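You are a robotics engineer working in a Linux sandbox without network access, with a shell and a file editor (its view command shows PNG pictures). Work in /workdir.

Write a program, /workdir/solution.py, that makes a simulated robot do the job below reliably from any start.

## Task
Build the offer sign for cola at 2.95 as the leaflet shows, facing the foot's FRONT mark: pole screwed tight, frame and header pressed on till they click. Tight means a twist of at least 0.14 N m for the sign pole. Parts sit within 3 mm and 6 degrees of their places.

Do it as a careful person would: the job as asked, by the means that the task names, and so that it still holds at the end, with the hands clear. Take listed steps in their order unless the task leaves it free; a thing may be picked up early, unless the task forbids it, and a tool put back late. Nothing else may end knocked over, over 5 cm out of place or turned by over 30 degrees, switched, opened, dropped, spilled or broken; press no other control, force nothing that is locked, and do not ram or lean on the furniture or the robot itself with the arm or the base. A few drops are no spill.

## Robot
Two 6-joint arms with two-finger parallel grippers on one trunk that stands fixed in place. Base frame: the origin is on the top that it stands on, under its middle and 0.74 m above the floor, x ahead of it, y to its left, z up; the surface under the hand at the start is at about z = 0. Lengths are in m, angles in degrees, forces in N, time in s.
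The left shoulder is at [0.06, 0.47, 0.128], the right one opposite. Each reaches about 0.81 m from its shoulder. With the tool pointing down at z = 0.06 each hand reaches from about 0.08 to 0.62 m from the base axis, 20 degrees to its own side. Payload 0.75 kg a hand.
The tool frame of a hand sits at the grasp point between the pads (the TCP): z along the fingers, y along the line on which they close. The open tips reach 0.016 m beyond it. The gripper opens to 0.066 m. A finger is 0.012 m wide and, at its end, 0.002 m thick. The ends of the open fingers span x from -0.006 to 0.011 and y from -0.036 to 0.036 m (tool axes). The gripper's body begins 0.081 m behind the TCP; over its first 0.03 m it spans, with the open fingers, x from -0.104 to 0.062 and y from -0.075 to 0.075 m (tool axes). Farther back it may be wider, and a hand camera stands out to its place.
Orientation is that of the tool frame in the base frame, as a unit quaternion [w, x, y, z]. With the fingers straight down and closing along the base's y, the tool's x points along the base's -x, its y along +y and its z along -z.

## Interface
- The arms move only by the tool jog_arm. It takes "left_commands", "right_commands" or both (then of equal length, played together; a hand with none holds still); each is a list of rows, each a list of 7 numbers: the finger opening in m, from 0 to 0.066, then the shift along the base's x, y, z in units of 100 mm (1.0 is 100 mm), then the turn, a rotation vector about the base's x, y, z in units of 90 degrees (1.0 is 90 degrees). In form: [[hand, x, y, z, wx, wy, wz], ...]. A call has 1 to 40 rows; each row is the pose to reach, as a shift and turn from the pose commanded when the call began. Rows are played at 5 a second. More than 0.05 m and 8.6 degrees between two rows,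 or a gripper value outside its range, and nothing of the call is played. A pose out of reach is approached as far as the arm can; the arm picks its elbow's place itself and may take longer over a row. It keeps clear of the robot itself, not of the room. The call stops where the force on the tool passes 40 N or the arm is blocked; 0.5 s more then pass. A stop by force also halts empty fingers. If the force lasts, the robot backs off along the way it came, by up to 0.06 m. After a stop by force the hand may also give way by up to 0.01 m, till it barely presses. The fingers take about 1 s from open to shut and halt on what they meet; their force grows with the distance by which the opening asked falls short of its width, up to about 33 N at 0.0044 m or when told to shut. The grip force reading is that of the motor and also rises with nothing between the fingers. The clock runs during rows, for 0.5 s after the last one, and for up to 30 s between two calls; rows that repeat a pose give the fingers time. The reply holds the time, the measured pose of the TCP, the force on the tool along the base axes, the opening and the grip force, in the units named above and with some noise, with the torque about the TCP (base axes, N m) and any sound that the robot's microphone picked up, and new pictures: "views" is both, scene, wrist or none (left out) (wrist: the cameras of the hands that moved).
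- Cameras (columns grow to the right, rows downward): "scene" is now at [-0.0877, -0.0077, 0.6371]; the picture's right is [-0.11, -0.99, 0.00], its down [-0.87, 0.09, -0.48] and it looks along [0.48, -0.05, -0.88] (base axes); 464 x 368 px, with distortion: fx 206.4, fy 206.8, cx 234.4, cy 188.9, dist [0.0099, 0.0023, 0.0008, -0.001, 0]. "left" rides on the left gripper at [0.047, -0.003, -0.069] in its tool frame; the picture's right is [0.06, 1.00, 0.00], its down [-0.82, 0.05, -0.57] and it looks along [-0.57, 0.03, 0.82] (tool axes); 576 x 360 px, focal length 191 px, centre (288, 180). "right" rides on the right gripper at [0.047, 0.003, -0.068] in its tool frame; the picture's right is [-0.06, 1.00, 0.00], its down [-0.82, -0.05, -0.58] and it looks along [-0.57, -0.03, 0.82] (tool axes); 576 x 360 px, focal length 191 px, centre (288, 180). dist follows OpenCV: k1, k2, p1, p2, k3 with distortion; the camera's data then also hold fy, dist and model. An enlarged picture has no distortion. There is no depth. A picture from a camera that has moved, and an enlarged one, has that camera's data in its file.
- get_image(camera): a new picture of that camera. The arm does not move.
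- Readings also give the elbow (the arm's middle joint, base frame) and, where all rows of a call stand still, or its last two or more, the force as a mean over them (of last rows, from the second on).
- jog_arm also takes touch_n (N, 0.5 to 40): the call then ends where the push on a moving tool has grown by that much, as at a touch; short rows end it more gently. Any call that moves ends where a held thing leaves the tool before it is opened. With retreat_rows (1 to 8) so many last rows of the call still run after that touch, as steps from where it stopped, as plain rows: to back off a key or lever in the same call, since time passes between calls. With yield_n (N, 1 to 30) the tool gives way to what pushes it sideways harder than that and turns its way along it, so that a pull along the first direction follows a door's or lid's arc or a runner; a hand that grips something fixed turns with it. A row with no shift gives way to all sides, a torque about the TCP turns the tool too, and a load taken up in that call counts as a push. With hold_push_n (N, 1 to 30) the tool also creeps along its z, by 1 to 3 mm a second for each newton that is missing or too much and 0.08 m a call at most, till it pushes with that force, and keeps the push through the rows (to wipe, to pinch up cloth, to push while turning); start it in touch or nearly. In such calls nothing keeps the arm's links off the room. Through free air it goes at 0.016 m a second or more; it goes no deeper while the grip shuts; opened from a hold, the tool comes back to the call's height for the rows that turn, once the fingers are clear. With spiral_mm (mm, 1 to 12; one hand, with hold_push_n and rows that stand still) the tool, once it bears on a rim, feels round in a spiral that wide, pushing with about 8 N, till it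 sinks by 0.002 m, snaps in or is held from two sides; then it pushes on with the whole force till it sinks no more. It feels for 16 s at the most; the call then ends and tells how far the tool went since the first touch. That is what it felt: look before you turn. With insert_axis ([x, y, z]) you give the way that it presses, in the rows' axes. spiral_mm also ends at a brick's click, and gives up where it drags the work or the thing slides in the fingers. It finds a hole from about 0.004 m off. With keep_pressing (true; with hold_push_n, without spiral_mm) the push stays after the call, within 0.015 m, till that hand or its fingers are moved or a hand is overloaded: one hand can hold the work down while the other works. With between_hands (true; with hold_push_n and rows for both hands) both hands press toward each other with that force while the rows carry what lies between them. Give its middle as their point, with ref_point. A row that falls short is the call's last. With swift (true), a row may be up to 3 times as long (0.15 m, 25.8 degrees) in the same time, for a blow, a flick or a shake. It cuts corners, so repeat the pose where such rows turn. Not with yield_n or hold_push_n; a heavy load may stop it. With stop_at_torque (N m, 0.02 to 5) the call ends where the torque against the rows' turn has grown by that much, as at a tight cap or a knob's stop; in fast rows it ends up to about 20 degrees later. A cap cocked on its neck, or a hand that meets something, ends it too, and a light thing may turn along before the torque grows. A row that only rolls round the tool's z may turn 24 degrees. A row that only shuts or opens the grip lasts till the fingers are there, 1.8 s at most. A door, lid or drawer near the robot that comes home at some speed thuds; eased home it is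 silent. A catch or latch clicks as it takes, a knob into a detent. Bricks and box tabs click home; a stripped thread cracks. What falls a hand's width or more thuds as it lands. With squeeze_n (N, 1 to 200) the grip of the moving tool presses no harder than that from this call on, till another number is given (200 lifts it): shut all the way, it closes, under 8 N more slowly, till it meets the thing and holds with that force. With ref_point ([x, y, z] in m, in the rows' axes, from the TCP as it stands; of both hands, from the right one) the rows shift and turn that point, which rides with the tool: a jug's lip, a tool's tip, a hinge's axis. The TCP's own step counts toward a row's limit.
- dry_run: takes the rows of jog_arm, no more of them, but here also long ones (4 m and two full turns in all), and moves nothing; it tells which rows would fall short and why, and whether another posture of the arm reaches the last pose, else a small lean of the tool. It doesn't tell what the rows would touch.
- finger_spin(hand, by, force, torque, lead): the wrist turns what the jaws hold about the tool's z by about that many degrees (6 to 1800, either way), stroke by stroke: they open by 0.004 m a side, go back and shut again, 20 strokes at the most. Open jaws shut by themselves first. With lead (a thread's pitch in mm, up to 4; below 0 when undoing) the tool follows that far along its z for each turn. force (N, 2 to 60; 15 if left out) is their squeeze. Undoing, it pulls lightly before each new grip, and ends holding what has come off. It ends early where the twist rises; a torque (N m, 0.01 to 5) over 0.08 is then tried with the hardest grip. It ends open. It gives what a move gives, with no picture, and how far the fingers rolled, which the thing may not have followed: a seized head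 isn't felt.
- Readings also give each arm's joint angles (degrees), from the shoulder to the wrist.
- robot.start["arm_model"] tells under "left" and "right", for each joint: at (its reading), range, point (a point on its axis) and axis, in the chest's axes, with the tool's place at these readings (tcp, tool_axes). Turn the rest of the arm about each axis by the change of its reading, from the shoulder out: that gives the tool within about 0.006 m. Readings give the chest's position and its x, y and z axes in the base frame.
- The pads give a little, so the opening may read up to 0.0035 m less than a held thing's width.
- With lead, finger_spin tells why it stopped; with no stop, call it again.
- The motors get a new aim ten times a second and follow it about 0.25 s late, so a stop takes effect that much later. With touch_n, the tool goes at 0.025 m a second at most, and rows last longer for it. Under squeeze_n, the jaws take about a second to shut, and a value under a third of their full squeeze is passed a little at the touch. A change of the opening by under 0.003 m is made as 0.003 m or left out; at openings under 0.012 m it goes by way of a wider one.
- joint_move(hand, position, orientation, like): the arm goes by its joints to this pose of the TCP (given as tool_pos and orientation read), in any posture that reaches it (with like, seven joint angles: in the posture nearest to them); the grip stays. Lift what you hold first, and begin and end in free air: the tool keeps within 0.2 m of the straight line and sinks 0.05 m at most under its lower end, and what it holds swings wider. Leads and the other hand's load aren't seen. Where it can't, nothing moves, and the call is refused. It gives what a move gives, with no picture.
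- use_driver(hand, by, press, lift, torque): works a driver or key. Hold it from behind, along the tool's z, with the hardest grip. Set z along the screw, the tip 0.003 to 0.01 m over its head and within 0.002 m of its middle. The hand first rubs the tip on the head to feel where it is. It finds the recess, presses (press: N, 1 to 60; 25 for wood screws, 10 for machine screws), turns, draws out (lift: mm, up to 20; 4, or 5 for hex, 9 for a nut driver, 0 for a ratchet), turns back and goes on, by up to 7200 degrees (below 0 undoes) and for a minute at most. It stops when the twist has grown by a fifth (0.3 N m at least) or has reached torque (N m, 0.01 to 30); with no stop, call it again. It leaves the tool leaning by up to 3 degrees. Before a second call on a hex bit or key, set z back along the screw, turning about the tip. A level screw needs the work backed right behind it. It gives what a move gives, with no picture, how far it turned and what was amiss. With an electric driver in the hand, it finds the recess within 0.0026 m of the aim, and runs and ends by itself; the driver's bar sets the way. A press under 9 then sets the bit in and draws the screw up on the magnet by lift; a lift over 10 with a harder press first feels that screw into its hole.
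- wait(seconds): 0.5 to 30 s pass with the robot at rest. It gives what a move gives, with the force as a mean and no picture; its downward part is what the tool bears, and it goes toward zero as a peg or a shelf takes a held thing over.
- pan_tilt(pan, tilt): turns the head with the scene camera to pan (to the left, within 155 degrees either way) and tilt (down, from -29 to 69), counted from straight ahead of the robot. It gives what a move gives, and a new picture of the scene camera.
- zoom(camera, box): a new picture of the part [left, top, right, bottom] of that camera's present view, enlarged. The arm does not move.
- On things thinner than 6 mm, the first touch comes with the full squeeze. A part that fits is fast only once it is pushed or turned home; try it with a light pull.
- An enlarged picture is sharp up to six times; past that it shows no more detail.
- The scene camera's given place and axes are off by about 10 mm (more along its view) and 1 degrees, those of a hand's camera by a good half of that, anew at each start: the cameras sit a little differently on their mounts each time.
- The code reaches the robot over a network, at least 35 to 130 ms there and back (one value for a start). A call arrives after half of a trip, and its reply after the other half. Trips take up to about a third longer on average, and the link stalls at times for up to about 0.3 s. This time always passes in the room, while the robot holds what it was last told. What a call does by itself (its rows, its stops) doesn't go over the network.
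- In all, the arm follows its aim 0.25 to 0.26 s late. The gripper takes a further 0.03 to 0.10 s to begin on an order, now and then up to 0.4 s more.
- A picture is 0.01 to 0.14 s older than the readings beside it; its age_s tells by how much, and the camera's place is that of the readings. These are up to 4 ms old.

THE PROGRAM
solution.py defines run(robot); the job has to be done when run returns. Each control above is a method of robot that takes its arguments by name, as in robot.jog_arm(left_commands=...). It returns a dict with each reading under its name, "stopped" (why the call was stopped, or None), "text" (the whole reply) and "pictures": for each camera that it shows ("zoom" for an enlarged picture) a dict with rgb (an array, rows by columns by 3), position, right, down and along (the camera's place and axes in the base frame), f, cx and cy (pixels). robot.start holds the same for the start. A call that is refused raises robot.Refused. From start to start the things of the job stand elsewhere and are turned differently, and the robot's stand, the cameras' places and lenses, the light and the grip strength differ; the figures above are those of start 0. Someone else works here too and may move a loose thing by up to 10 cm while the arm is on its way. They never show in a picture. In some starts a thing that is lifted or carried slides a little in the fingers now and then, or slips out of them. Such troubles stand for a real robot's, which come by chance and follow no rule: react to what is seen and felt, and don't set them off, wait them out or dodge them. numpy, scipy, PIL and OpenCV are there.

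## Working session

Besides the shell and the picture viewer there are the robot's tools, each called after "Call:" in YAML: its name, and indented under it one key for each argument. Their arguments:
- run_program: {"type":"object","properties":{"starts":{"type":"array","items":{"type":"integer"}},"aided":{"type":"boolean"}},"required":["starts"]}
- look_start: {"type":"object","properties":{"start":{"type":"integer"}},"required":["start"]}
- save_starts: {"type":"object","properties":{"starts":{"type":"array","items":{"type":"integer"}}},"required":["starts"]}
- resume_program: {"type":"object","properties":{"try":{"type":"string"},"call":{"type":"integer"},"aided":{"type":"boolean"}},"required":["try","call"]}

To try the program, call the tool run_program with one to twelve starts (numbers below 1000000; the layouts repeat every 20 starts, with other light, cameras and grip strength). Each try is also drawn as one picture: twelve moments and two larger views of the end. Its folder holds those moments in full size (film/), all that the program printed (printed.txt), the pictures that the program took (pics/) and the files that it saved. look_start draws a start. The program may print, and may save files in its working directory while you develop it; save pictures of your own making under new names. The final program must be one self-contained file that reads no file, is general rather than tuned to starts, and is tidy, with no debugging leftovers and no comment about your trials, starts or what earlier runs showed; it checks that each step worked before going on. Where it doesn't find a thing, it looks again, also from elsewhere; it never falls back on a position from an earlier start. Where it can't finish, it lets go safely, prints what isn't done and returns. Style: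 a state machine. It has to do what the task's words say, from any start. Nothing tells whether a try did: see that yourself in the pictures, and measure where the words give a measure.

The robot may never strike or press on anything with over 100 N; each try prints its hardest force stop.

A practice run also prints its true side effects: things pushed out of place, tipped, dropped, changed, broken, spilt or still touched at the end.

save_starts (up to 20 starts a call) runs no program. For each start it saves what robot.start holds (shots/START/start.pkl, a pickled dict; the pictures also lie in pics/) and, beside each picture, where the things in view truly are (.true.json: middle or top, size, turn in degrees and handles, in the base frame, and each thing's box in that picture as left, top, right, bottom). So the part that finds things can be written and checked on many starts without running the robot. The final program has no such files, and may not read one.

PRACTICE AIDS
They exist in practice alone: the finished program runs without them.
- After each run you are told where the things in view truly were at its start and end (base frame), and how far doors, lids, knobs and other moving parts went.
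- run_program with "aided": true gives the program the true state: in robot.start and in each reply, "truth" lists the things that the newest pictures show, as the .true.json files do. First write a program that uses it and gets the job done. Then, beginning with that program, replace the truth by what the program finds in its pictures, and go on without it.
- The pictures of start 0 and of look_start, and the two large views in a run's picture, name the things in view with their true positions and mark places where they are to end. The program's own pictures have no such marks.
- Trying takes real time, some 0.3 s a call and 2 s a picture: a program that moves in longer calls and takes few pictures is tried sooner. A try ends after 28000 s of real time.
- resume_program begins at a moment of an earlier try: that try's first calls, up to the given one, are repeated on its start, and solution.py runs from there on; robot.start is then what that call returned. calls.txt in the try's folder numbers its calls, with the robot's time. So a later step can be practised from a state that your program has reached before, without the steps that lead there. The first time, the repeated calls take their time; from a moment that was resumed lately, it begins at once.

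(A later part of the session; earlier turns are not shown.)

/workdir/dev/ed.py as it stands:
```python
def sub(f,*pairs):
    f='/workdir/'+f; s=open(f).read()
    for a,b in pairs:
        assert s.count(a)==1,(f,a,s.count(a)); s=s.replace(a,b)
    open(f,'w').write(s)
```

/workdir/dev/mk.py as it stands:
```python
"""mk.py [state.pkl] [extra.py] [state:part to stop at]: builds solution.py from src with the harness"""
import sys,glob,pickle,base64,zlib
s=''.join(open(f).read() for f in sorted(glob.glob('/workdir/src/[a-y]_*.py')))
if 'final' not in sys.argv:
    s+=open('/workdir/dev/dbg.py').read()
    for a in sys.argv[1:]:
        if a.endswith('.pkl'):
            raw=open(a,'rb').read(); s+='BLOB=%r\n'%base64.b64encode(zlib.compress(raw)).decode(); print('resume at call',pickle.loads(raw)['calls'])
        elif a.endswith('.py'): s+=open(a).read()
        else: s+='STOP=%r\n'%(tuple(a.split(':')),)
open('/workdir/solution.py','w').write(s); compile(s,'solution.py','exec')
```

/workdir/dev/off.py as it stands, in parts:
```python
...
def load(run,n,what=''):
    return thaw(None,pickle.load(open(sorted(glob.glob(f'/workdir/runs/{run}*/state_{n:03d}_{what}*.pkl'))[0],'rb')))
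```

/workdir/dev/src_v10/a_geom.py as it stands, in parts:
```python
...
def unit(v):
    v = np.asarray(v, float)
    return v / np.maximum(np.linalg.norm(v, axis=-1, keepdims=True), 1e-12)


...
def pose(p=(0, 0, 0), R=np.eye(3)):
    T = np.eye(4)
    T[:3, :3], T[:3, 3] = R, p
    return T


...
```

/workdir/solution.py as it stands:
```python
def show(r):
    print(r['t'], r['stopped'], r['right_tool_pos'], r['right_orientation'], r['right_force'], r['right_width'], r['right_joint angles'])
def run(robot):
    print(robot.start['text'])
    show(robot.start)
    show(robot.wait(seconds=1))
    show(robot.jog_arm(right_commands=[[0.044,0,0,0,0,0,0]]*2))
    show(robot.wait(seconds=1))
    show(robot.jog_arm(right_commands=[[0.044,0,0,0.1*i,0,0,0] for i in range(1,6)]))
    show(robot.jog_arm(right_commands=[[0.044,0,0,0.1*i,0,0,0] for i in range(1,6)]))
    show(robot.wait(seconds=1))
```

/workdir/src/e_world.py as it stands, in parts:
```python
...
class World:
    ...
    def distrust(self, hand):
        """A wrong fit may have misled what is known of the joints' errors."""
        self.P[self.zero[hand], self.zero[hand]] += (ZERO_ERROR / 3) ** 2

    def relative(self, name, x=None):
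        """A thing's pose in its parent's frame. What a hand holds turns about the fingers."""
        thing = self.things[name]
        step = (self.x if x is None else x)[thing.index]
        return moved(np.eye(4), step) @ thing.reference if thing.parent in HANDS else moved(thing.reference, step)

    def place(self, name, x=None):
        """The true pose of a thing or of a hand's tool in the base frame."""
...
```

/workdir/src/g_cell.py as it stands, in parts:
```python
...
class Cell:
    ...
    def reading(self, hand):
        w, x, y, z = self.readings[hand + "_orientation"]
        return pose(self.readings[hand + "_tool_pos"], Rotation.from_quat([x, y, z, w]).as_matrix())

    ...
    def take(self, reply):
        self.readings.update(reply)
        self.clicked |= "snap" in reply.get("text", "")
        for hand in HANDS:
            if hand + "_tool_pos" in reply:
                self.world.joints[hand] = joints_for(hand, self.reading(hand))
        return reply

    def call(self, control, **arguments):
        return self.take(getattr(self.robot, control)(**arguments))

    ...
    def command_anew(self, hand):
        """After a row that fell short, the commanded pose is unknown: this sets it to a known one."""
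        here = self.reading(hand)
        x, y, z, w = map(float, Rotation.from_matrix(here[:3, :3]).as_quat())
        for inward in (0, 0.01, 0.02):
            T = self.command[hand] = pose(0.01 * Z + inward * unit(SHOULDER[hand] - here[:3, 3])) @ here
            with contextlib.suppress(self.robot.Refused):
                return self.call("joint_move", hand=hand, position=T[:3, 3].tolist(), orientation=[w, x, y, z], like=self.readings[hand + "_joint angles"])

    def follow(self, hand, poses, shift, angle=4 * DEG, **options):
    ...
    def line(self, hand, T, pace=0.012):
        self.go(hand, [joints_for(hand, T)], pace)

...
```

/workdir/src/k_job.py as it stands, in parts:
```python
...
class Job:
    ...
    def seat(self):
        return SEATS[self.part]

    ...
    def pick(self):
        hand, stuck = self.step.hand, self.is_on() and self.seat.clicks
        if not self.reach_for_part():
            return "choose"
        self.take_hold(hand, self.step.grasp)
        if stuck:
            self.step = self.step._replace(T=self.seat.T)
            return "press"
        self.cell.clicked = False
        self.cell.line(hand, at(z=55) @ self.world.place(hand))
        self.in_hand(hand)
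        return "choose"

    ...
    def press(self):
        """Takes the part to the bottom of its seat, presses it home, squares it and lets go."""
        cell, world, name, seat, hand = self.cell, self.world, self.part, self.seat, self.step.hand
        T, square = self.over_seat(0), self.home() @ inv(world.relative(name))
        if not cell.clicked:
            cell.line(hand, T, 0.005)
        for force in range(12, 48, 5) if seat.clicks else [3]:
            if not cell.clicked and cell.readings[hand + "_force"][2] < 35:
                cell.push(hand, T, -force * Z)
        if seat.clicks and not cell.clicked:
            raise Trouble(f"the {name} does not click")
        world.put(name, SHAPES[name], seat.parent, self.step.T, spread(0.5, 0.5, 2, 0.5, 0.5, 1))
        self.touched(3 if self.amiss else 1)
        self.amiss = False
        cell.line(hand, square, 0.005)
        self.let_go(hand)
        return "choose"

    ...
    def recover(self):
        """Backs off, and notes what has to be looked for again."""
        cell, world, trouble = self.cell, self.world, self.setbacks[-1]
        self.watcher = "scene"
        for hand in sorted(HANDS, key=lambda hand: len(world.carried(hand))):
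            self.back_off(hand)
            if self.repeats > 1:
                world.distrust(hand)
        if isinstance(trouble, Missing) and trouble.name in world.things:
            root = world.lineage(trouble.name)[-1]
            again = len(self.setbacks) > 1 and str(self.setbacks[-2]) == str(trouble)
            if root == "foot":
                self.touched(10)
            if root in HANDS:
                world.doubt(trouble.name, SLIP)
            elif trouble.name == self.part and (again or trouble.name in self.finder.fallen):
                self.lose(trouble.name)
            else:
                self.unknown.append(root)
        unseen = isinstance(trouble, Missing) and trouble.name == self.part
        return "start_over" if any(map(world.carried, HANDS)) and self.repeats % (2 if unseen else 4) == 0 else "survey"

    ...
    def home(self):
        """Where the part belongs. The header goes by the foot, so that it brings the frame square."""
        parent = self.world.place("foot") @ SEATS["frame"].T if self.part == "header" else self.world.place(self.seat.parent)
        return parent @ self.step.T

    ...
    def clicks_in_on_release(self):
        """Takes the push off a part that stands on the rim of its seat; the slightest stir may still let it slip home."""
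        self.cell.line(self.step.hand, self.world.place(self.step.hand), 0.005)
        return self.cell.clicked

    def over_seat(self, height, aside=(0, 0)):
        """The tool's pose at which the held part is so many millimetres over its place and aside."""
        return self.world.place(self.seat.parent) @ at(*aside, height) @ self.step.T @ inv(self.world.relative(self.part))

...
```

Call:
resume_program:
  try: "runs/045_start207"
  call: 286

```text
start 207: the program ran to its end; ended at 678 s after 6 calls; force stops 0; side effects: none; picture: runs/048_start207/film.png
truly, at the start (base frame, m): sign foot middle [0.322, -0.061, 0.016], turned 36.0 degrees; cola tile middle [0.459, -0.259, 0.043], turned -110.0 degrees; number two tile middle [0.375, -0.326, 0.043], turned -110.0 degrees; number nine tile middle [0.332, -0.286, 0.043], turned -110.0 degrees; number five tile middle [0.412, -0.228, 0.043], turned -110.0 degrees; sign pole middle [0.203, 0.084, 0.013], turned -136.0 degrees; price frame middle [0.325, 0.2, 0.042], turned -90.0 degrees; sign header middle [0.418, 0.182, 0.008], turned -67.0 degrees; number three tile middle [0.352, -0.23, 0.043], turned -110.0 degrees; number seven tile middle [0.394, -0.277, 0.043], turned -110.0 degrees; tile holder middle [0.394, -0.277, 0.011], turned -110.0 degrees; tea tile middle [0.431, -0.334, 0.043], turned -110.0 degrees; leaflet middle [0.654, -0.041, 0.133], turned -91.0 degrees
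truly, at the end (base frame, m): sign foot middle [0.321, -0.063, 0.016], turned 36.0 degrees; cola tile middle [0.459, -0.259, 0.043], turned -110.0 degrees; number two tile middle [0.375, -0.326, 0.043], turned -110.0 degrees; number nine tile middle [0.332, -0.286, 0.043], turned -110.0 degrees; number five tile middle [0.412, -0.228, 0.043], turned -110.0 degrees; sign pole middle [0.321, -0.063, 0.055], turned 55.0 degrees; price frame middle [0.321, -0.063, 0.124], turned 36.0 degrees; sign header middle [0.418, 0.182, 0.008], turned -67.0 degrees; number three tile middle [0.352, -0.23, 0.043], turned -110.0 degrees; number seven tile middle [0.394, -0.277, 0.043], turned -110.0 degrees; tile holder middle [0.394, -0.277, 0.011], turned -110.0 degrees; tea tile middle [0.431, -0.334, 0.043], turned -110.0 degrees; leaflet middle [0.654, -0.041, 0.133], turned -91.0 degrees
t: 668.9
left_tool_pos: [0.1811, 0.0655, 0.1311]
left_orientation: [0.48, 0.395, 0.741, -0.253]
left_force: [-0.3, -0.1, 0.2]
left_torque: [-0.02, -0.03, -0.02]
left_width: 0.066
left_finger_force: 0.2
left_joint angles: [85.8, -2.3, 0.0, 138.7, -122.3, 32.7, 140.0]
left_elbow: [0.0629, 0.4231, 0.4299]
right_tool_pos: [0.3233, -0.0529, 0.1245]
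right_orientation: [0.062, -0.328, 0.943, 0.005]
right_force: [0.3, 1.5, 0.7]
right_torque: [-0.05, 0.08, -0.02]
right_width: 0.0237
right_finger_force: 28.0
right_joint angles: [59.4, 24.4, 0.0, 76.0, -4.3, 73.9, 22.0]
right_elbow: [0.15, -0.317, 0.3769]
right joints allow a turn about the tool's z of: [150.0, -190.0]
chest position: [0.0001, 0.0001, 0.1279]
chest axes: [[1.0, 0.0, 0.0], [0.0, 1.0, 0.0], [0.0, 0.0, 1.0]]
head pan, tilt: [6.9, 54.4]
668.9 None [0.3233, -0.0529, 0.1245] [0.062, -0.328, 0.943, 0.005] [0.3, 1.5, 0.7] 0.0237 [59.4, 24.4, 0.0, 76.0, -4.3, 73.9, 22.0]
670.5 None [0.3233, -0.053, 0.124] [0.061, -0.328, 0.943, 0.005] [0.1, 0.9, 0.2] 0.0237 [59.4, 24.4, 0.0, 76.1, -4.3, 73.9, 22.0]
671.7 None [0.3238, -0.0539, 0.1223] [0.061, -0.329, 0.942, 0.001] [-1.2, -1.6, 0.9] 0.0436 [59.4, 24.6, 0.0, 76.1, -4.6, 74.1, 22.0]
673.3 None [0.3239, -0.0539, 0.1221] [0.061, -0.329, 0.942, 0.001] [-1.5, -1.8, 1.0] 0.0436 [59.4, 24.6, 0.0, 76.1, -4.6, 74.0, 22.0]
675.0 None [0.3236, -0.0544, 0.1594] [0.051, -0.328, 0.943, -0.009] [0.3, -0.3, -1.6] 0.0436 [59.4, 24.6, 0.0, 68.9, -4.6, 82.8, 21.4]
676.6 None [0.3244, -0.0539, 0.2175] [0.058, -0.328, 0.943, -0.003] [-2.5, -5.8, -2.0] 0.0436 [59.4, 24.5, 0.0, 57.9, -4.5, 92.8, 20.6]
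678.2 None [0.3244, -0.0538, 0.218] [0.058, -0.328, 0.943, -0.003] [-2.6, -4.7, -1.6] 0.0436 [59.4, 24.5, 0.0, 57.8, -4.5, 92.9, 20.6]
```

```bash
cd /workdir && cat > /tmp/e.py <<'E'
exec(open('dev/ed.py').read())
sub('src/g_cell.py',
('''        """After a row that fell short, the commanded pose is unknown: this sets it to a known one."""
''','''        """Sets the commanded pose, where that is in doubt, to a known one close by."""
'''),
('''            T = self.command[hand] = pose(0.01 * Z + inward * unit(SHOULDER[hand] - here[:3, 3])) @ here
            with contextlib.suppress(self.robot.Refused):
                return self.call("joint_move", hand=hand, position=T[:3, 3].tolist(), orientation=[w, x, y, z], like=self.readings[hand + "_joint angles"])
''','''            T = pose(0.01 * Z + inward * unit(SHOULDER[hand] - here[:3, 3])) @ here
            with contextlib.suppress(self.robot.Refused):
                self.call("joint_move", hand=hand, position=T[:3, 3].tolist(), orientation=[w, x, y, z], like=self.readings[hand + "_joint angles"])
                self.command[hand] = T
                return
        self.command[hand] = here
'''))
sub('src/k_job.py',
('''                world.distrust(hand)
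''','''                world.distrust(hand)
                cell.command_anew(hand)
'''))
E
python3 /tmp/e.py && cat > dev/x_sync.py <<'E'
_thaw = thaw
def thaw(robot, st):
    job = _thaw(robot, st); c = job.cell; c.take(robot.start); c.command['right'] = c.reading('right'); print('clicked', c.clicked)
    return job
E
cat > dev/x_deaf.py <<'E'
_thaw2 = thaw
def thaw(robot, st):
    job = _thaw2(robot, st); job.cell.clicked = False
    return job
E
python3 dev/mk.py runs/045_start207/state_286_recover_frame.pkl dev/x_sync.py pick:cola
```

```text
resume at call 286
```

Call:
resume_program:
  try: "runs/045_start207"
  call: 286

```text
start 207: the program ran to its end; ended at 971 s after 161 calls; force stops 0; side effects: none; picture: runs/049_start207/film.png
truly, at the start (base frame, m): sign foot middle [0.322, -0.061, 0.016], turned 36.0 degrees; cola tile middle [0.459, -0.259, 0.043], turned -110.0 degrees; number two tile middle [0.375, -0.326, 0.043], turned -110.0 degrees; number nine tile middle [0.332, -0.286, 0.043], turned -110.0 degrees; number five tile middle [0.412, -0.228, 0.043], turned -110.0 degrees; sign pole middle [0.203, 0.084, 0.013], turned -136.0 degrees; price frame middle [0.325, 0.2, 0.042], turned -90.0 degrees; sign header middle [0.418, 0.182, 0.008], turned -67.0 degrees; number three tile middle [0.352, -0.23, 0.043], turned -110.0 degrees; number seven tile middle [0.394, -0.277, 0.043], turned -110.0 degrees; tile holder middle [0.394, -0.277, 0.011], turned -110.0 degrees; tea tile middle [0.431, -0.334, 0.043], turned -110.0 degrees; leaflet middle [0.654, -0.041, 0.133], turned -91.0 degrees
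truly, at the end (base frame, m): sign foot middle [0.321, -0.063, 0.016], turned 36.0 degrees; cola tile middle [0.459, -0.259, 0.043], turned -110.0 degrees; number two tile middle [0.375, -0.326, 0.043], turned -110.0 degrees; number nine tile middle [0.332, -0.286, 0.043], turned -110.0 degrees; number five tile middle [0.412, -0.228, 0.043], turned -110.0 degrees; sign pole middle [0.321, -0.063, 0.055], turned 55.0 degrees; price frame middle [0.321, -0.063, 0.124], turned 36.0 degrees; sign header middle [0.418, 0.182, 0.008], turned -67.0 degrees; tea tile middle [0.431, -0.334, 0.043], turned -110.0 degrees; number seven tile middle [0.394, -0.277, 0.043], turned -110.0 degrees; tile holder middle [0.394, -0.277, 0.011], turned -110.0 degrees; number three tile middle [0.352, -0.23, 0.043], turned -110.0 degrees
== survey frame #388 t=862.9 cpu=24 
== pick frame #389 t=862.9 cpu=25 right pad [ 0.  0. 14.] z [ 0.2  0.  -1. ] x [1.  0.  0.2] open 44
    #393 right sees foot: q 1.17 off [-0.   0.2  0.1 -0.   0.   0. ] chi 0 
    #393 right sees frame: q 0.85 off [ 0.1 -0.1 -0.7  0.  -0.1 -0. ] chi 1 
    #396 right sees frame: q 0.81 off [ 0.  -0.2 -0.4  0.2 -0.3  0. ] chi 1 
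      there? False [ -0.8   1.3 -27.   -0.3  -0.4  -0.2]
    #397 arrive right: [-0.1  0.8  0.8 -0.1 -0.2 -0.1]
    #399 right sees frame: q 0.72 off [-0.4 -0.3 -0.4  0.  -0.2  0. ] chi 1 
      there? True [-0.2  0.7  1.4 -0.1 -0.2 -0.1]
    #401 right shut on 23.8 force 28.3
== press frame #401 t=884.1 cpu=26 
== check frame #404 t=888.6 cpu=26 
    #409 right sees foot: q 1.17 off [-0.3  0.4  0.3  0.1  0.1 -0. ] chi 0 
    #409 right sees frame: q 0.86 off [ 0.3 -0.4  1.9  0.6 -0.1 -0.3] chi 3 
    #412 left sees foot: q 1.06 off [-0.4  0.7  0.9  0.2  0.2 -0.5] chi 2 
    #412 left sees frame: q 0.77 off [ 1.5 -1.4  1.3  0.2  0.2 -0.1] chi 4 
    #412 MISPLACED [ 0.1 -0.4  2.4  0.4 -0.1 -0.3]  [ 0.1 -0.4  2.4  0.4 -0.1 -0.3]
Setback in check: the frame does not sit in its place.
== recover frame #412 t=898.3 cpu=28 
== survey frame #418 t=916.1 cpu=28 
== pick frame #419 t=916.1 cpu=29 right pad [ 0.  0. 14.] z [ 0.2  0.  -1. ] x [1.  0.  0.2] open 44
    #423 right sees foot: q 1.17 off [ 0.5 -0.2  0.4 -0.1 -0.1  0. ] chi 0 
    #423 right sees frame: q 0.86 off [ 0.1 -0.1 -0.8  0.  -0.1  0. ] chi 1 
    #426 right sees frame: q 0.78 off [-0.2  0.1 -0.6  0.2 -0.1 -0. ] chi 0 
      there? False [ -0.7   2.2 -26.2  -0.1  -0.4   0.5]
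    #428 arrive right: [-0.5  1.8  1.3] [-0.2  0.7  0.3  0.   0.1 -0.2]
    #430 right sees frame: q 0.65 off [-0.4 -0.7 -0.6 -0.  -0.2 -0. ] chi 1 
      there? True [-0.1  0.8  1.3  0.1 -0.  -0.1]
    #432 right shut on 23.8 force 27.9
== press frame #432 t=940.7 cpu=30 
== check frame #435 t=944.8 cpu=30 
    #440 right sees foot: q 1.17 off [-0.2  0.4  0.3  0.1  0.1  0.1] chi 0 
    #440 right sees frame: q 0.83 off [ 0.3 -0.5  2.1  0.4 -0.2 -0.4] chi 2 
    #443 left sees foot: q 1.08 off [-0.5  0.7  0.3  0.2  0.2  0. ] chi 1 
    #443 left sees frame: q 0.78 off [ 0.7 -1.1  1.1  0.2  0.1 -0.1] chi 2 
    #443 MISPLACED [-0.1 -0.4  2.2  0.1 -0.  -0.4]  [-0.1 -0.4  2.2  0.1 -0.  -0.4]
Setback in check: the frame does not sit in its place.
== give_up frame #443 t=954.3 cpu=32 
== finish frame #447 t=970.6 cpu=32 
Not done: frame, cola, two, nine, five, header.
```

```bash
cd /workdir && cat > /tmp/e.py <<'E'
exec(open('dev/ed.py').read())
sub('src/k_job.py',
('''        """Takes the part to the bottom of its seat, presses it home, squares it and lets go."""
''','''        """Takes the part to the bottom of its seat, presses it home, squares it and lets go. One that is amiss is pressed anew."""
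'''),
('''        T, square = self.over_seat(0), self.home() @ inv(world.relative(name))
        if not cell.clicked:
''','''        T, square = self.over_seat(0), self.home() @ inv(world.relative(name))
        earlier, cell.clicked = cell.clicked, cell.clicked and not self.amiss
        if not cell.clicked:
'''),
('''        if seat.clicks and not cell.clicked:
''','''        cell.clicked |= earlier
        if seat.clicks and not cell.clicked:
'''),
('''        self.cell.clicked = False
        self.cell.line(hand, at(z=55)''','''        self.amiss = self.cell.clicked = False
        self.cell.line(hand, at(z=55)'''),
('''        self.cell.line(self.step.hand, self.world.place(self.step.hand), 0.005)
        return self.cell.clicked
''','''        self.cell.line(self.step.hand, self.world.place(self.step.hand), 0.005)
        self.amiss = self.cell.clicked
        return self.cell.clicked
'''))
E
python3 /tmp/e.py && python3 dev/mk.py runs/045_start207/state_286_recover_frame.pkl dev/x_sync.py pick:cola
```

```text
resume at call 286
```

Call:
resume_program:
  try: "runs/045_start207"
  call: 286

```text
start 207: the program ran to its end; ended at 750 s after 41 calls; force stops 0; side effects: none; picture: runs/050_start207/film.png
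truly, at the start (base frame, m): sign foot middle [0.322, -0.061, 0.016], turned 36.0 degrees; cola tile middle [0.459, -0.259, 0.043], turned -110.0 degrees; number two tile middle [0.375, -0.326, 0.043], turned -110.0 degrees; number nine tile middle [0.332, -0.286, 0.043], turned -110.0 degrees; number five tile middle [0.412, -0.228, 0.043], turned -110.0 degrees; sign pole middle [0.203, 0.084, 0.013], turned -136.0 degrees; price frame middle [0.325, 0.2, 0.042], turned -90.0 degrees; sign header middle [0.418, 0.182, 0.008], turned -67.0 degrees; number three tile middle [0.352, -0.23, 0.043], turned -110.0 degrees; number seven tile middle [0.394, -0.277, 0.043], turned -110.0 degrees; tile holder middle [0.394, -0.277, 0.011], turned -110.0 degrees; tea tile middle [0.431, -0.334, 0.043], turned -110.0 degrees; leaflet middle [0.654, -0.041, 0.133], turned -91.0 degrees
truly, at the end (base frame, m): sign foot middle [0.321, -0.063, 0.016], turned 36.0 degrees; cola tile middle [0.459, -0.259, 0.043], turned -110.0 degrees; number two tile middle [0.375, -0.326, 0.043], turned -110.0 degrees; number nine tile middle [0.332, -0.286, 0.043], turned -110.0 degrees; number five tile middle [0.412, -0.228, 0.043], turned -110.0 degrees; sign pole middle [0.321, -0.063, 0.055], turned 55.0 degrees; price frame middle [0.321, -0.063, 0.123], turned 36.0 degrees; sign header middle [0.418, 0.182, 0.008], turned -67.0 degrees; tea tile middle [0.431, -0.334, 0.043], turned -110.0 degrees; number seven tile middle [0.394, -0.277, 0.043], turned -110.0 degrees; tile holder middle [0.394, -0.277, 0.011], turned -110.0 degrees; number three tile middle [0.352, -0.23, 0.043], turned -110.0 degrees
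clicked True
== recover frame #286 t=668.9 cpu=0 
== survey frame #291 t=682.1 cpu=1 
    #292 changes at [390.  -52.7 161.6] [326.4 201.9 141.5]
    #293 scene sees foot: q 0.16 off [-0.6 -3.3  0.2  0.1 -0.   0.2] chi 2 REJECTED
    #293 scene sees holder: q 0.81 off [-0.3 -0.2 -0.1 -0.   0.1  0. ] chi 0 
    #293 scene sees header: q 0.97 off [ 0.4 -0.1 -0.2  0.   0.  -0. ] chi 0 
    #298 examined frame by scene: best 0.85 flipped 0.35 elsewhere 0.55 on foot mid [316.6 -65.5 131.1] z [-0. -0.  1.] y [-0.6  0.8 -0. ] cpu 11
    #298 scene sees frame: q 0.85 off [-0.4 -3.6  2.1  0.3 -0.   0.7] chi 2 
== pick frame #298 t=682.1 cpu=11 right pad [ 0.  0. 14.] z [ 0.2  0.  -1. ] x [1.  0.  0.2] open 44
    #302 right sees foot: q 1.17 off [-3.2 -0.9 -0.3 -0.1  0.5  0. ] chi 0 
    #302 right sees frame: q 0.87 off [ 0.4 -0.6  0.   0.6 -0.2 -0. ] chi 1 
    #305 right sees frame: q 0.82 off [-0.5 -0.5  0.3  0.3 -0.3 -0.1] chi 1 
      there? False [ -1.6   2.6 -25.5  -0.2  -1.   -0.1]
    #307 arrive right: [-1.   1.3  0.7] [-0.7  0.8  0.8 -0.1 -0.4 -0. ]
    #309 right sees frame: q 0.65 off [-0.3 -0.8  0.2  0.1 -0.2  0. ] chi 1 
      there? True [-0.2  0.9  1.4  0.  -0.4  0. ]
    #311 right shut on 23.7 force 27.9
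== press frame #311 t=717.8 cpu=13 
    #313 jog_arm t=721.4 stopped=None | heard: snap
    #313 push -12: off [-0.2 -0.5 -0.3  0.   0.2 -0.7] F [2.8, 5.7, 15.6]
== check frame #316 t=726.5 cpu=13 
    #321 right sees foot: q 1.16 off [ 0.1  0.5  0.   0.   0.3 -0.1] chi 1 
    #321 right sees frame: q 0.82 off [ 0.3 -0.3  0.9  0.4 -0.2 -0.3] chi 1 
    #324 left sees foot: q 0.93 off [-2.1  4.1  0.2 -0.  -0.1  0.1] chi 3 
    #324 left sees frame: q 0.72 off [ 2.1 -2.3  0.6  0.2  0.3 -0.1] chi 9 
    #324 MISPLACED [-0.  -0.5  1.5  0.2  0.  -0.3]  [-0.  -0.5  1.5  0.2  0.  -0.3]
== pick cola #327 t=749.6 cpu=15 right pad [ 0.  0. 60.] z [ 0.  0. -1.] x [1. 0. 0.] open 24
Not done: cola, two, nine, five, header.
```

```bash
cd /workdir && ls runs/046_start207/state_281* && python3 - <<'E'
import pickle
st=pickle.load(open('/workdir/runs/046_start207/state_281_press_frame.pkl','rb')); st['state']='recover'; st['cell']['clicked']=False
pickle.dump(st,open('/tmp/caught.pkl','wb'))
E
python3 dev/mk.py /tmp/caught.pkl pick:cola; tail -3 runs/046_start207/calls.txt
```

```text
runs/046_start207/state_281_press_frame.pkl
resume at call 281
291 680.1 s jog_arm
292 683.8 s jog_arm
293 683.9 s zoom
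```

Call:
resume_program:
  try: "runs/046_start207"
  call: 281

```text
start 207: the program ran to its end; ended at 774 s after 57 calls; force stops 0; side effects: none; picture: runs/051_start207/film.png
truly, at the start (base frame, m): sign foot middle [0.322, -0.061, 0.016], turned 36.0 degrees; cola tile middle [0.459, -0.259, 0.043], turned -110.0 degrees; number two tile middle [0.375, -0.326, 0.043], turned -110.0 degrees; number nine tile middle [0.332, -0.286, 0.043], turned -110.0 degrees; number five tile middle [0.412, -0.228, 0.043], turned -110.0 degrees; sign pole middle [0.203, 0.084, 0.013], turned -136.0 degrees; price frame middle [0.325, 0.2, 0.042], turned -90.0 degrees; sign header middle [0.418, 0.182, 0.008], turned -67.0 degrees; number three tile middle [0.352, -0.23, 0.043], turned -110.0 degrees; number seven tile middle [0.394, -0.277, 0.043], turned -110.0 degrees; tile holder middle [0.394, -0.277, 0.011], turned -110.0 degrees; tea tile middle [0.431, -0.334, 0.043], turned -110.0 degrees; leaflet middle [0.654, -0.041, 0.133], turned -91.0 degrees
truly, at the end (base frame, m): sign foot middle [0.321, -0.063, 0.016], turned 36.0 degrees; cola tile middle [0.459, -0.259, 0.043], turned -110.0 degrees; number two tile middle [0.375, -0.326, 0.043], turned -110.0 degrees; number nine tile middle [0.332, -0.286, 0.043], turned -110.0 degrees; number five tile middle [0.412, -0.228, 0.043], turned -110.0 degrees; sign pole middle [0.321, -0.063, 0.055], turned 55.0 degrees; price frame middle [0.321, -0.063, 0.123], turned 36.0 degrees; sign header middle [0.418, 0.182, 0.008], turned -67.0 degrees; tea tile middle [0.431, -0.334, 0.043], turned -110.0 degrees; number seven tile middle [0.394, -0.277, 0.043], turned -110.0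 degrees; tile holder middle [0.394, -0.277, 0.011], turned -110.0 degrees; number three tile middle [0.352, -0.23, 0.043], turned -110.0 degrees
.6  0.8  0.2 -0.3] in hand [ 4.2  0.2  4.3 -0.3 -1.5  0.1]
    #297 arrive right: [-0.6 -5.1 -2.4] [-0.2 -1.2  0.1] [-0.3  0.  -0.6 -0.1  0.2 -0. ]
    #298 arrive right: [-0.3  0.  -0.1 -0.1  0.1  0. ]
    #301 right sees foot: q 0.88 off [-0.2 -0.2  0.9  0.3  0.3 -0.1] chi 1 
    #301 right sees frame: q 0.73 off [-0.4 -0.2  0.2 -0.2  0.3  0. ] chi 0 
    #304 left sees foot: q 0.81 off [-0.3  0.4  0.1 -0.  -0.  -0. ] chi 0 
    #304 left sees frame: q 0.76 off [ 2.4 -1.7 -0.6  0.9  0.1 -0. ] chi 9 
    #304 MISPLACED [-0.5 -0.4 16.8 -0.1  0.2  0.3] in hand [ 3.9  0.2  4.4 -0.3 -1.7  0.1]
      there? True [-0.5 -0.4 -2.2 -0.1  0.2  0.3]
    #307 arrive right: [-1.3 -1.2  0.1] [-1.  -0.5  0.3] [ 0.2 -0.3 -0.2 -0.1 -0.1  0.1]
    #308 push -6: off [ 0.  -0.4 10.5  0.9 -0.7  0. ] F [-0.6, -0.5, 23.3]
    #311 right sees foot: q 0.91 off [ 0.2 -0.3 -0.9  0.   0.1 -0. ] chi 1 
    #311 right sees frame: q 0.69 off [-1.9 -1.3  2.1 -3.3  3.9  0.2] chi 13 
    #314 left sees foot: q 0.79 off [-0.5  0.7  0.3 -0.  -0.1 -0.2] chi 2 
    #314 left sees frame: q 0.75 off [ 0.7 -1.1  0.4 -0.7  1.6 -0. ] chi 6 
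    #314 MISPLACED [-1.  -0.1 12.6  0.4  3.7  0.3] in hand [ 5.6  0.2  3.7 -0.1  3.5 -0.1]
    #318 arrive right: [-1.2 -0.8 -0.6] [ 0.   0.2 -0.2  0.   0.1 -0. ]
    #321 right sees foot: q 0.88 off [ 0.2 -0.1 -0.5  0.  -0.   0.1] chi 0 
    #321 right sees frame: q 0.69 off [-0.4 -0.2  1.2 -0.3 -0.   0.1] chi 3 
    #324 left sees foot: q 0.78 off [-0.3  0.4  0.3 -0.1 -0.1 -0.1] chi 2 
    #324 left sees frame: q 0.74 off [ 0.9 -0.6 -0.6  0.4  0.  -0. ] chi 3 
    #324 MISPLACED [-0.3 -0.3 17.6 -0.   0.2 -0. ] in hand [ 5.6  0.1  4.   0.   3.4 -0.1]
      there? True [-0.3 -0.3 -1.4 -0.   0.2 -0. ]
    #325 arrive right: [-0.6 -0.3 -0.5 -0.  -0.   0.2]
    #326 jog_arm t=755.7 stopped=None | heard: snap
    #326 push -6: off [ 0.7 -2.4 -0.3  0.1 -0.  -0.4] F [2.1, 0.2, 13.3]
== press frame #326 t=755.7 cpu=18 
== check frame #329 t=760.6 cpu=18 
    #332 right sees foot: q 1.15 off [-0.1  0.4  0.3  0.4  0.2  0.2] chi 1 
    #332 right sees frame: q 0.84 off [ 0.7 -1.2  0.7  0.8  1.  -0.4] chi 8 
    #335 left sees foot: q 0.90 off [-1.1  1.8  0.2 -0.1 -0.1 -0.1] chi 4 
    #335 left sees frame: q 0.76 off [ 1.1 -1.2  1.1  0.2  0.1 -0. ] chi 8 
    #335 MISPLACED [-0.1 -0.9  1.3  1.  -0.  -0.4]  [-0.1 -0.9  1.3  1.  -0.  -0.4]
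== pick cola #338 t=774.0 cpu=20 right pad [ 0.  0. 60.] z [ 0.  0. -1.] x [1. 0. 0.] open 24
Not done: cola, two, nine, five, header.
```

```bash
cd /workdir && python3 dev/mk.py final && wc solution.py && python3 - <<'E'
import ast,re,collections
s=open('/workdir/solution.py').read(); t=ast.parse(s)
words=collections.Counter(re.findall(r'\w+',s))
for n in ast.walk(t):
    if isinstance(n,(ast.FunctionDef,ast.ClassDef)) and words[n.name]<2: print('unused def',n.name)
    if isinstance(n,ast.Attribute) and isinstance(n.ctx,ast.Store) and words[n.attr]<2: print('unused attr',n.attr)
    if isinstance(n,ast.FunctionDef):
        loads={m.id for m in ast.walk(n) if isinstance(m,ast.Name) and isinstance(m.ctx,ast.Load)}
        stores={m.id for m in ast.walk(n) if isinstance(m,ast.Name) and isinstance(m.ctx,ast.Store)}|{a.arg for a in n.args.args}
        u=stores-loads-{'_','self'}
        if u: print('unused local',n.name,u)
for n in t.body:
    if isinstance(n,ast.Assign):
        for m in ast.walk(n):
            if isinstance(m,ast.Name) and isinstance(m.ctx,ast.Store) and words[m.id]<2: print('unused global',m.id)
L=[len(l) for l in s.split('\n')]
print({k:sum(l>k for l in L) for k in (100,120,130,140,150,160)})
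E
which black autopep8 yapf ruff pyflakes 2>/dev/null; python3 -c "import black" 2>&1 | tail -1; awk 'length>140 {print FILENAME":"FNR": "$0}' src/*.py
```

```text
  2238  14388 116200 solution.py
unused local meeting {'b'}
{100: 268, 120: 82, 130: 39, 140: 16, 150: 2, 160: 0}
ModuleNotFoundError: No module named 'black'
src/c_vision.py:99:         self.depths, self.faint = self.mask * np.kron(np.minimum(hits, 9).reshape(grid.shape[1:]), np.ones((3, 3)))[:len(self.mask), :len(self.mask.T)], 1.5
src/c_vision.py:165:     return np.c_[view.derivative(T, design.points[cells], unit(slope)), distance, design.cell * scale / 2, scale, strength, one, CREASE * one]
src/c_vision.py:175:                              + [measure_print(views[0], design, cells, self.T) for design, cells in views[0].prints(shape, self.T) if design.exact])
src/f_space.py:106:             return ease(q).min() > least_ease and all((self.clearance(q[i::6]) >= need[i::6]).all() for i in (0, 3, 1, 4, 2, 5) if i < len(q))
src/f_space.py:112:         routes = [np.array([start, *up, *via, *down, goal]) for up in [[], *zip(ups)] for down in [[], *zip(downs)] for via in [[], *zip(vias)]]
src/g_cell.py:111:                 self.call("joint_move", hand=hand, position=T[:3, 3].tolist(), orientation=[w, x, y, z], like=self.readings[hand + "_joint angles"])
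src/g_cell.py:264:         """The quality that a fit needs: less for the foot where a hand has a free view, more for the faint pole where it is sought widely."""
src/h_fallen.py:78:         return np.vstack([self.settle(xy, R @ tumbled, (24, 24, 24, 12, 6, 3, 1.5)), self.settle(xy, R @ RANDOM.choice(FACES_DOWN, count), (3,))])
src/h_fallen.py:99:         shown, right = self.view.shows(uv, depth), self.coloured[self.view.pixels(uv)] & (self.changes.allow(points) if self.changes else True)
src/i_survey.py:144:         spots = [(middle, 0.02 + abs(radius - size / 2)) for middle, radius in self.changes.spots() if radius > 0.3 * size] if self.changes else []
src/i_survey.py:164:                 if look_out(cell, hand, middle, [unit(side + Z)], 1000 * SHAPES[name].size + 110) == hand and self.rummage(hand, name, [(middle, reach)]):
src/j_plan.py:47:             grasps += [grasp for closing in (X, Z) for grasp in pinches([(0, side * 4.5, 33)], closing, -side * Y, TILTS[:5], 66, 30.0, spare=0)]
src/j_plan.py:56:         grasps += pinches([(0, 0, 9)], Y, X, TILTS[:3], 29, cost, False, spare) + pinches([(0, 0, 9)], Y, -X, TILTS[:3], 29, cost, False, spare)
src/j_plan.py:151:         """The cheapest chain of holds (hand, grasp number) from a first one, by hand-overs to those of takes, to one that mounts, or None."""
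src/j_plan.py:177:         free = gap(points + shifts[:, None] * fractions(12)[:, None, None, None], self.solids, 0.01).min(0) > min(gap(points, self.solids), 0) - MM
src/j_plan.py:226:     """Sets a hand where it sees a point as nearly as it can from one of these sides, and gives its camera; else the scene camera stands in."""
```

```bash
cd /workdir && awk 'length>120 && length<=140 {print FILENAME":"FNR": "$0}' src/*.py
```

```text
src/b_shapes.py:24:         self.corners = np.array([c for box in self.hull for c in itertools.product(*box)] + [np.array(wire[1]) * MM for wire in wires]
src/b_shapes.py:111:     """A pattern, from light (.) to dark (#), on a face whose pose has x to the right and z up. An exact one serves to measure by."""
src/b_shapes.py:207:     "foot": Shape([(-80, 80, -50, 50, 2, 14, 2.8)], [(16.6, 14, 18), (3.75, 18, 30.5)], label(30.35, -44.5, -28.05, 14.3), DARK,
src/b_shapes.py:215:     "header": Shape([(-106, 106, -8, 8, 0, 9, 0), (-106, 106, -8, 8, 7, 38, 1.8)], tint=(0.5, 0.5, -1), hull=[(-106, 106, -8, 8, 0, 38)],
src/b_shapes.py:216:                     prints=[Print(at(0, -8, 23.9), 123.7, 27.3, OFFER, True), Print(at(0, 8, 23.9, rz(180)), 123.7, 27.3, OFFER, True),
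src/c_vision.py:59:         facing = [design for design in shape.prints if unit(apply(inv(T), self.T[:3, 3]) - design.points.mean(0)) @ design.normal > 0.25]
src/c_vision.py:71:         gradient = np.c_[normal, -(normal * (uv - self.centre)).sum(1) / self.f] * (self.f / depth[:, None]) @ self.T[:3, :3].T
src/c_vision.py:95:         """Maps the depth of the blocking things and makes their edges count for less, and faint ones elsewhere for more."""
src/c_vision.py:147:     peak = np.maximum(middle - np.minimum(edge[:, :-6], edge[:, 6:]), 0) * (middle >= edge[:, 2:-4]) * (middle > edge[:, 4:-2])
src/c_vision.py:160:     here, right, left, down, up = view.shades(design, points + np.array([0 * X, X, -X, Y, -Y])[:, None] @ view.T[:3, :3].T / scale[:, None])
src/c_vision.py:196:     points, uv, normal, kind = (a[(kind >= OUTLINE) | (shape.tint is None)] for a in (points, uv, normal, np.maximum(kind, OUTLINE)))
src/d_arm.py:42:     """How far, in degrees, the joints stay inside their ranges, short of a stretched arm and of a wrist over the shoulder."""
src/e_world.py:46:         self.P[self.zero[hand], self.zero[hand]] += (np.array([0.15, 0.2, 0.2, 0.5, 0.5, 0.3]) * DEG) ** 2 * min(angle, 1)
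src/f_space.py:8:                    (-16, 16, 0, 18, -22, -10), (-24, 24, 0, 24, -36, -22), (-32, 32, 0, 30, -75, -36)]).reshape(-1, 3, 2) * MM
src/f_space.py:15:     ((16.5, (-3, 8.6), (-0.7, 2.4)), (-42, (-24, 20), (4.5, 28))), ((-36, (0, 21), (4.5, 34)), (-52, (0, 32), (5.5, 34))))]
src/g_cell.py:21:     """The errors that a fit is prone to: along the line of sight, and in the plane of a flat part that is seen edge on."""
src/g_cell.py:92:             rows = [[self.opening[hand], *map(float, offset(T, self.command[hand]) / np.repeat([0.1, np.pi / 2], 3))] for T in part]
src/g_cell.py:150:         self.lead[hand] = np.clip(self.lead[hand] + gain * (joints_for(hand, T) - self.posture(hand)), -5 * DEG, 5 * DEG)
src/g_cell.py:219:         solids = self.solids() + self.arm(other) + [(world.place(name), SHAPES[name].hull) for name in world.carried(other)]
src/g_cell.py:241:         return self.call("zoom", camera=camera, box=[*map(float, middle - half), *map(float, middle + half)])["pictures"]["zoom"]
src/g_cell.py:254:                     blockers.append((Convex((shadow + [0, self.grasp[camera].width / 2 + MM, 0]) * [1, side, 1]), world.place(camera)))
src/g_cell.py:280:                 self.absorb(camera, name, [self.view(camera, picture, name) for picture in pictures], self.bar(camera, name))]
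src/g_cell.py:283:         """Where a part may have got to unnoticed: a pose on its parent, the spread round it, and the quality that proves it."""
src/g_cell.py:290:         return [(thing.reference, SLIP, 0.45)] + [(PAD @ at(R=ry(twist)) @ inv(PAD) @ thing.reference, SLIP, 0.7) for twist in twists]
src/g_cell.py:327:         self.world.put(hand + " fingers", fingers(self.width(hand)), hand, np.eye(4), spread(0.3, 0.2, 0.3, 0.3, 0.3, 0.2))
src/h_fallen.py:36:         self.centre, self.thin, self.heights = self.points.mean(0), np.ptp(self.points[:, 1]) < 5 * MM, np.zeros((1000, 1000), np.float32)
src/h_fallen.py:39:                 layer = cv2.fillConvexPoly(0 * self.heights, cv2.convexHull(self.cells(corners[:, :2])), corners[:, 2].max())
src/h_fallen.py:93:         self.inside = ground.centre + 0.8 * (ground.points[np.linspace(0, len(ground.points) - 1, 48).astype(int)] - ground.centre)
src/h_fallen.py:123:             scores[alike] = (maps[(sector(normal), *view.pixels(uv))] * shown).sum(1) / ((0.6 * shown + 0.4 * length).sum(1) + 10)
src/i_survey.py:44:         found = cv2.morphologyEx(cv2.morphologyEx(busy * view.mask, cv2.MORPH_CLOSE, disc[2:-2, 2:-2]), cv2.MORPH_OPEN, disc) > 0
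src/i_survey.py:51:         if 0.2 < share < 3 and min(np.linalg.norm(middle - SHOULDER[hand]) for hand in HANDS) < 0.7 and middle[0] > -0.08:
src/i_survey.py:91:             self.before, self.failures = (self.cell.picture("scene", AREA, 1), apply(self.world.place(name), SHAPES[name].corners)), 0
src/i_survey.py:111:         search = {"leaflet": self.find_leaflet, "tiles": self.read_tiles}.get(name, lambda camera: self.find_part(camera, name))
src/i_survey.py:124:             self.world.put("leaflet", SHAPES["leaflet"], None, at(*best[:2], 0, rz(best[2])), spread(10, 10, 1, 1, 1, 2))
src/i_survey.py:145:         spots += [(last * [1, 1, 0], 0.08), (apply(self.world.place(seat.parent) @ seat.T, SHAPES[name].corners.mean(0)), 0.04)]
src/i_survey.py:150:         """Searches each spot with the scene camera and then, or at once where that has misled, with each hand's from the side.
src/i_survey.py:170:         """Forgets where a part is, but for the last known place, and notes that place if it was sought there in vain."""
src/i_survey.py:180:         T = max((self.world.place(name) @ inv(resting(SHAPES[name], R)) for R in LOOKS[name].rests), key=lambda T: T[2, 2])
src/i_survey.py:184:         """Fits a thing to a view from a pose on a parent. The way round in which it was last seen counts for a little more."""
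src/i_survey.py:188:         as_before = former is not None and former.parent is None and np.linalg.norm(offset(fit.T, former.reference)[3:]) < 30 * DEG
src/i_survey.py:204:         sigma, options = spread(0.1 * shape.size / MM, 0.1 * shape.size / MM, 0.3, 0.3, 0.3, min(0.4 * looks.step, 12)), []
src/i_survey.py:212:                     option = self.option(camera, name, view, None, pose(middle, rz(heading + yaw)) @ resting(shape, R), sigma, former)
src/i_survey.py:220:         """The ways that a fallen part may lie by one picture: round a spot, as it was last seen, in its seat and in its slot."""
src/i_survey.py:227:         search = Rummage(cell.view(camera, picture, name), ground, name in LOOKS and LOOKS[name].colour or pale, self.changes)
src/i_survey.py:234:             weight = min(1, shown / (0.2 if parent else 0.6)) * min(1, right / 0.7) * (1 if former else search.breadth(poses)[0])
src/i_survey.py:259:         view = cell.view(camera, cell.picture(camera, apply(holder, SHAPES["holder"].corners * [1, 1, 3.5]), 0.01), "holder")
src/i_survey.py:261:         scores = np.array([[view.likeness(SHAPES[name].prints[0], [holder @ at(x + dx, y, 10 + dz) for dx, dz in shifts]).max()
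src/j_plan.py:53:     grasps = [grasp for roll in range(30, 180, 30) for grasp in pinches([(0, 0, 44)], rz(roll) @ Y, -Z, tilts, 22, mounts=True)]
src/j_plan.py:71:                   for grasp in pinches([(x, side * 3.5, 19) for x in (-65, -45, 45, 65)], Z, -side * Y, TILTS[:5], 38, 0.5)]),
src/j_plan.py:140:                     Space(hand, PALM_SKIN, arm_boxes(OTHER[hand], q[OTHER[hand]][i, 0], 0.04)[1:]).clearance(q[hand][i]).min() > 0.035
src/j_plan.py:174:         """The level shifts that take a lying part to the most open places without rubbing on anything, each with its cost."""
src/j_plan.py:178:         costs = 15 * np.linalg.norm(shifts, axis=1) - 60 * gap(ends[:, None] + np.outer((0.03, 0.08, 0.13), Z), self.solids, 0.1)
src/j_plan.py:183:         """The step in which shut fingertips, set on top of a lying part, draw it out into the open; None if there is none."""
src/j_plan.py:192:             poses = [pose(share * shift) @ tool @ at(z=-back) for share, back in ((0, 0), (0, 45), (0, 90), (0.5, 0), (1, 0), (1, 45))]
src/j_plan.py:230:                   for heading in range(0, 360, 10) for dip in (20, 35, 50) for roll in (0, 180) for back in (distance, distance + 50)])
src/j_plan.py:254:         options += [(max(costs[i:j + 1]) - (j - i), hand, rolls[i], rolls[j]) for i in range(len(rolls)) for j in range(i + 2, len(rolls))]
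src/j_plan.py:264:     T = np.array([pose((x, y, height), rz(yaw) @ R) for x, y, yaw in RANDOM.uniform((0.1, -0.45, -180), (0.45, 0.45, 180), (400, 3))])
src/k_job.py:21:         self.step, self.watcher, self.setbacks, self.choices, self.amiss, self.unread = None, "scene", [], 0, False, False
src/k_job.py:152:         """Takes the part to the bottom of its seat, presses it home, squares it and lets go. One that is amiss is pressed anew."""
src/k_job.py:187:             stopped = cell.roll(hand, 45, 1.5, stop_at_torque=TIGHT) if snug else cell.roll(hand, last - first, 12, stop_at_torque=0.14)
src/k_job.py:315:         """Gets the fingers round a lying tile as wide as they open: one pushes it along, and the other comes down just past it."""
src/k_job.py:365:         zone = np.array(list(itertools.product((-seat.reach, seat.reach), (-10, 10), (seat.entry - 10, seat.entry + 20)))) * MM
src/k_job.py:385:         parent = self.world.place("foot") @ SEATS["frame"].T if self.part == "header" else self.world.place(self.seat.parent)
src/k_job.py:398:         """Takes the push off a part that stands on the rim of its seat; the slightest stir may still let it slip home."""
src/k_job.py:405:         return self.world.place(self.seat.parent) @ at(*aside, height) @ self.step.T @ inv(self.world.relative(self.part))
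src/k_job.py:420:             near = self.cell.is_at(self.step.hand, self.over_seat(height, aside), 3 * ALIGNED, self.world.relative(self.part))
```

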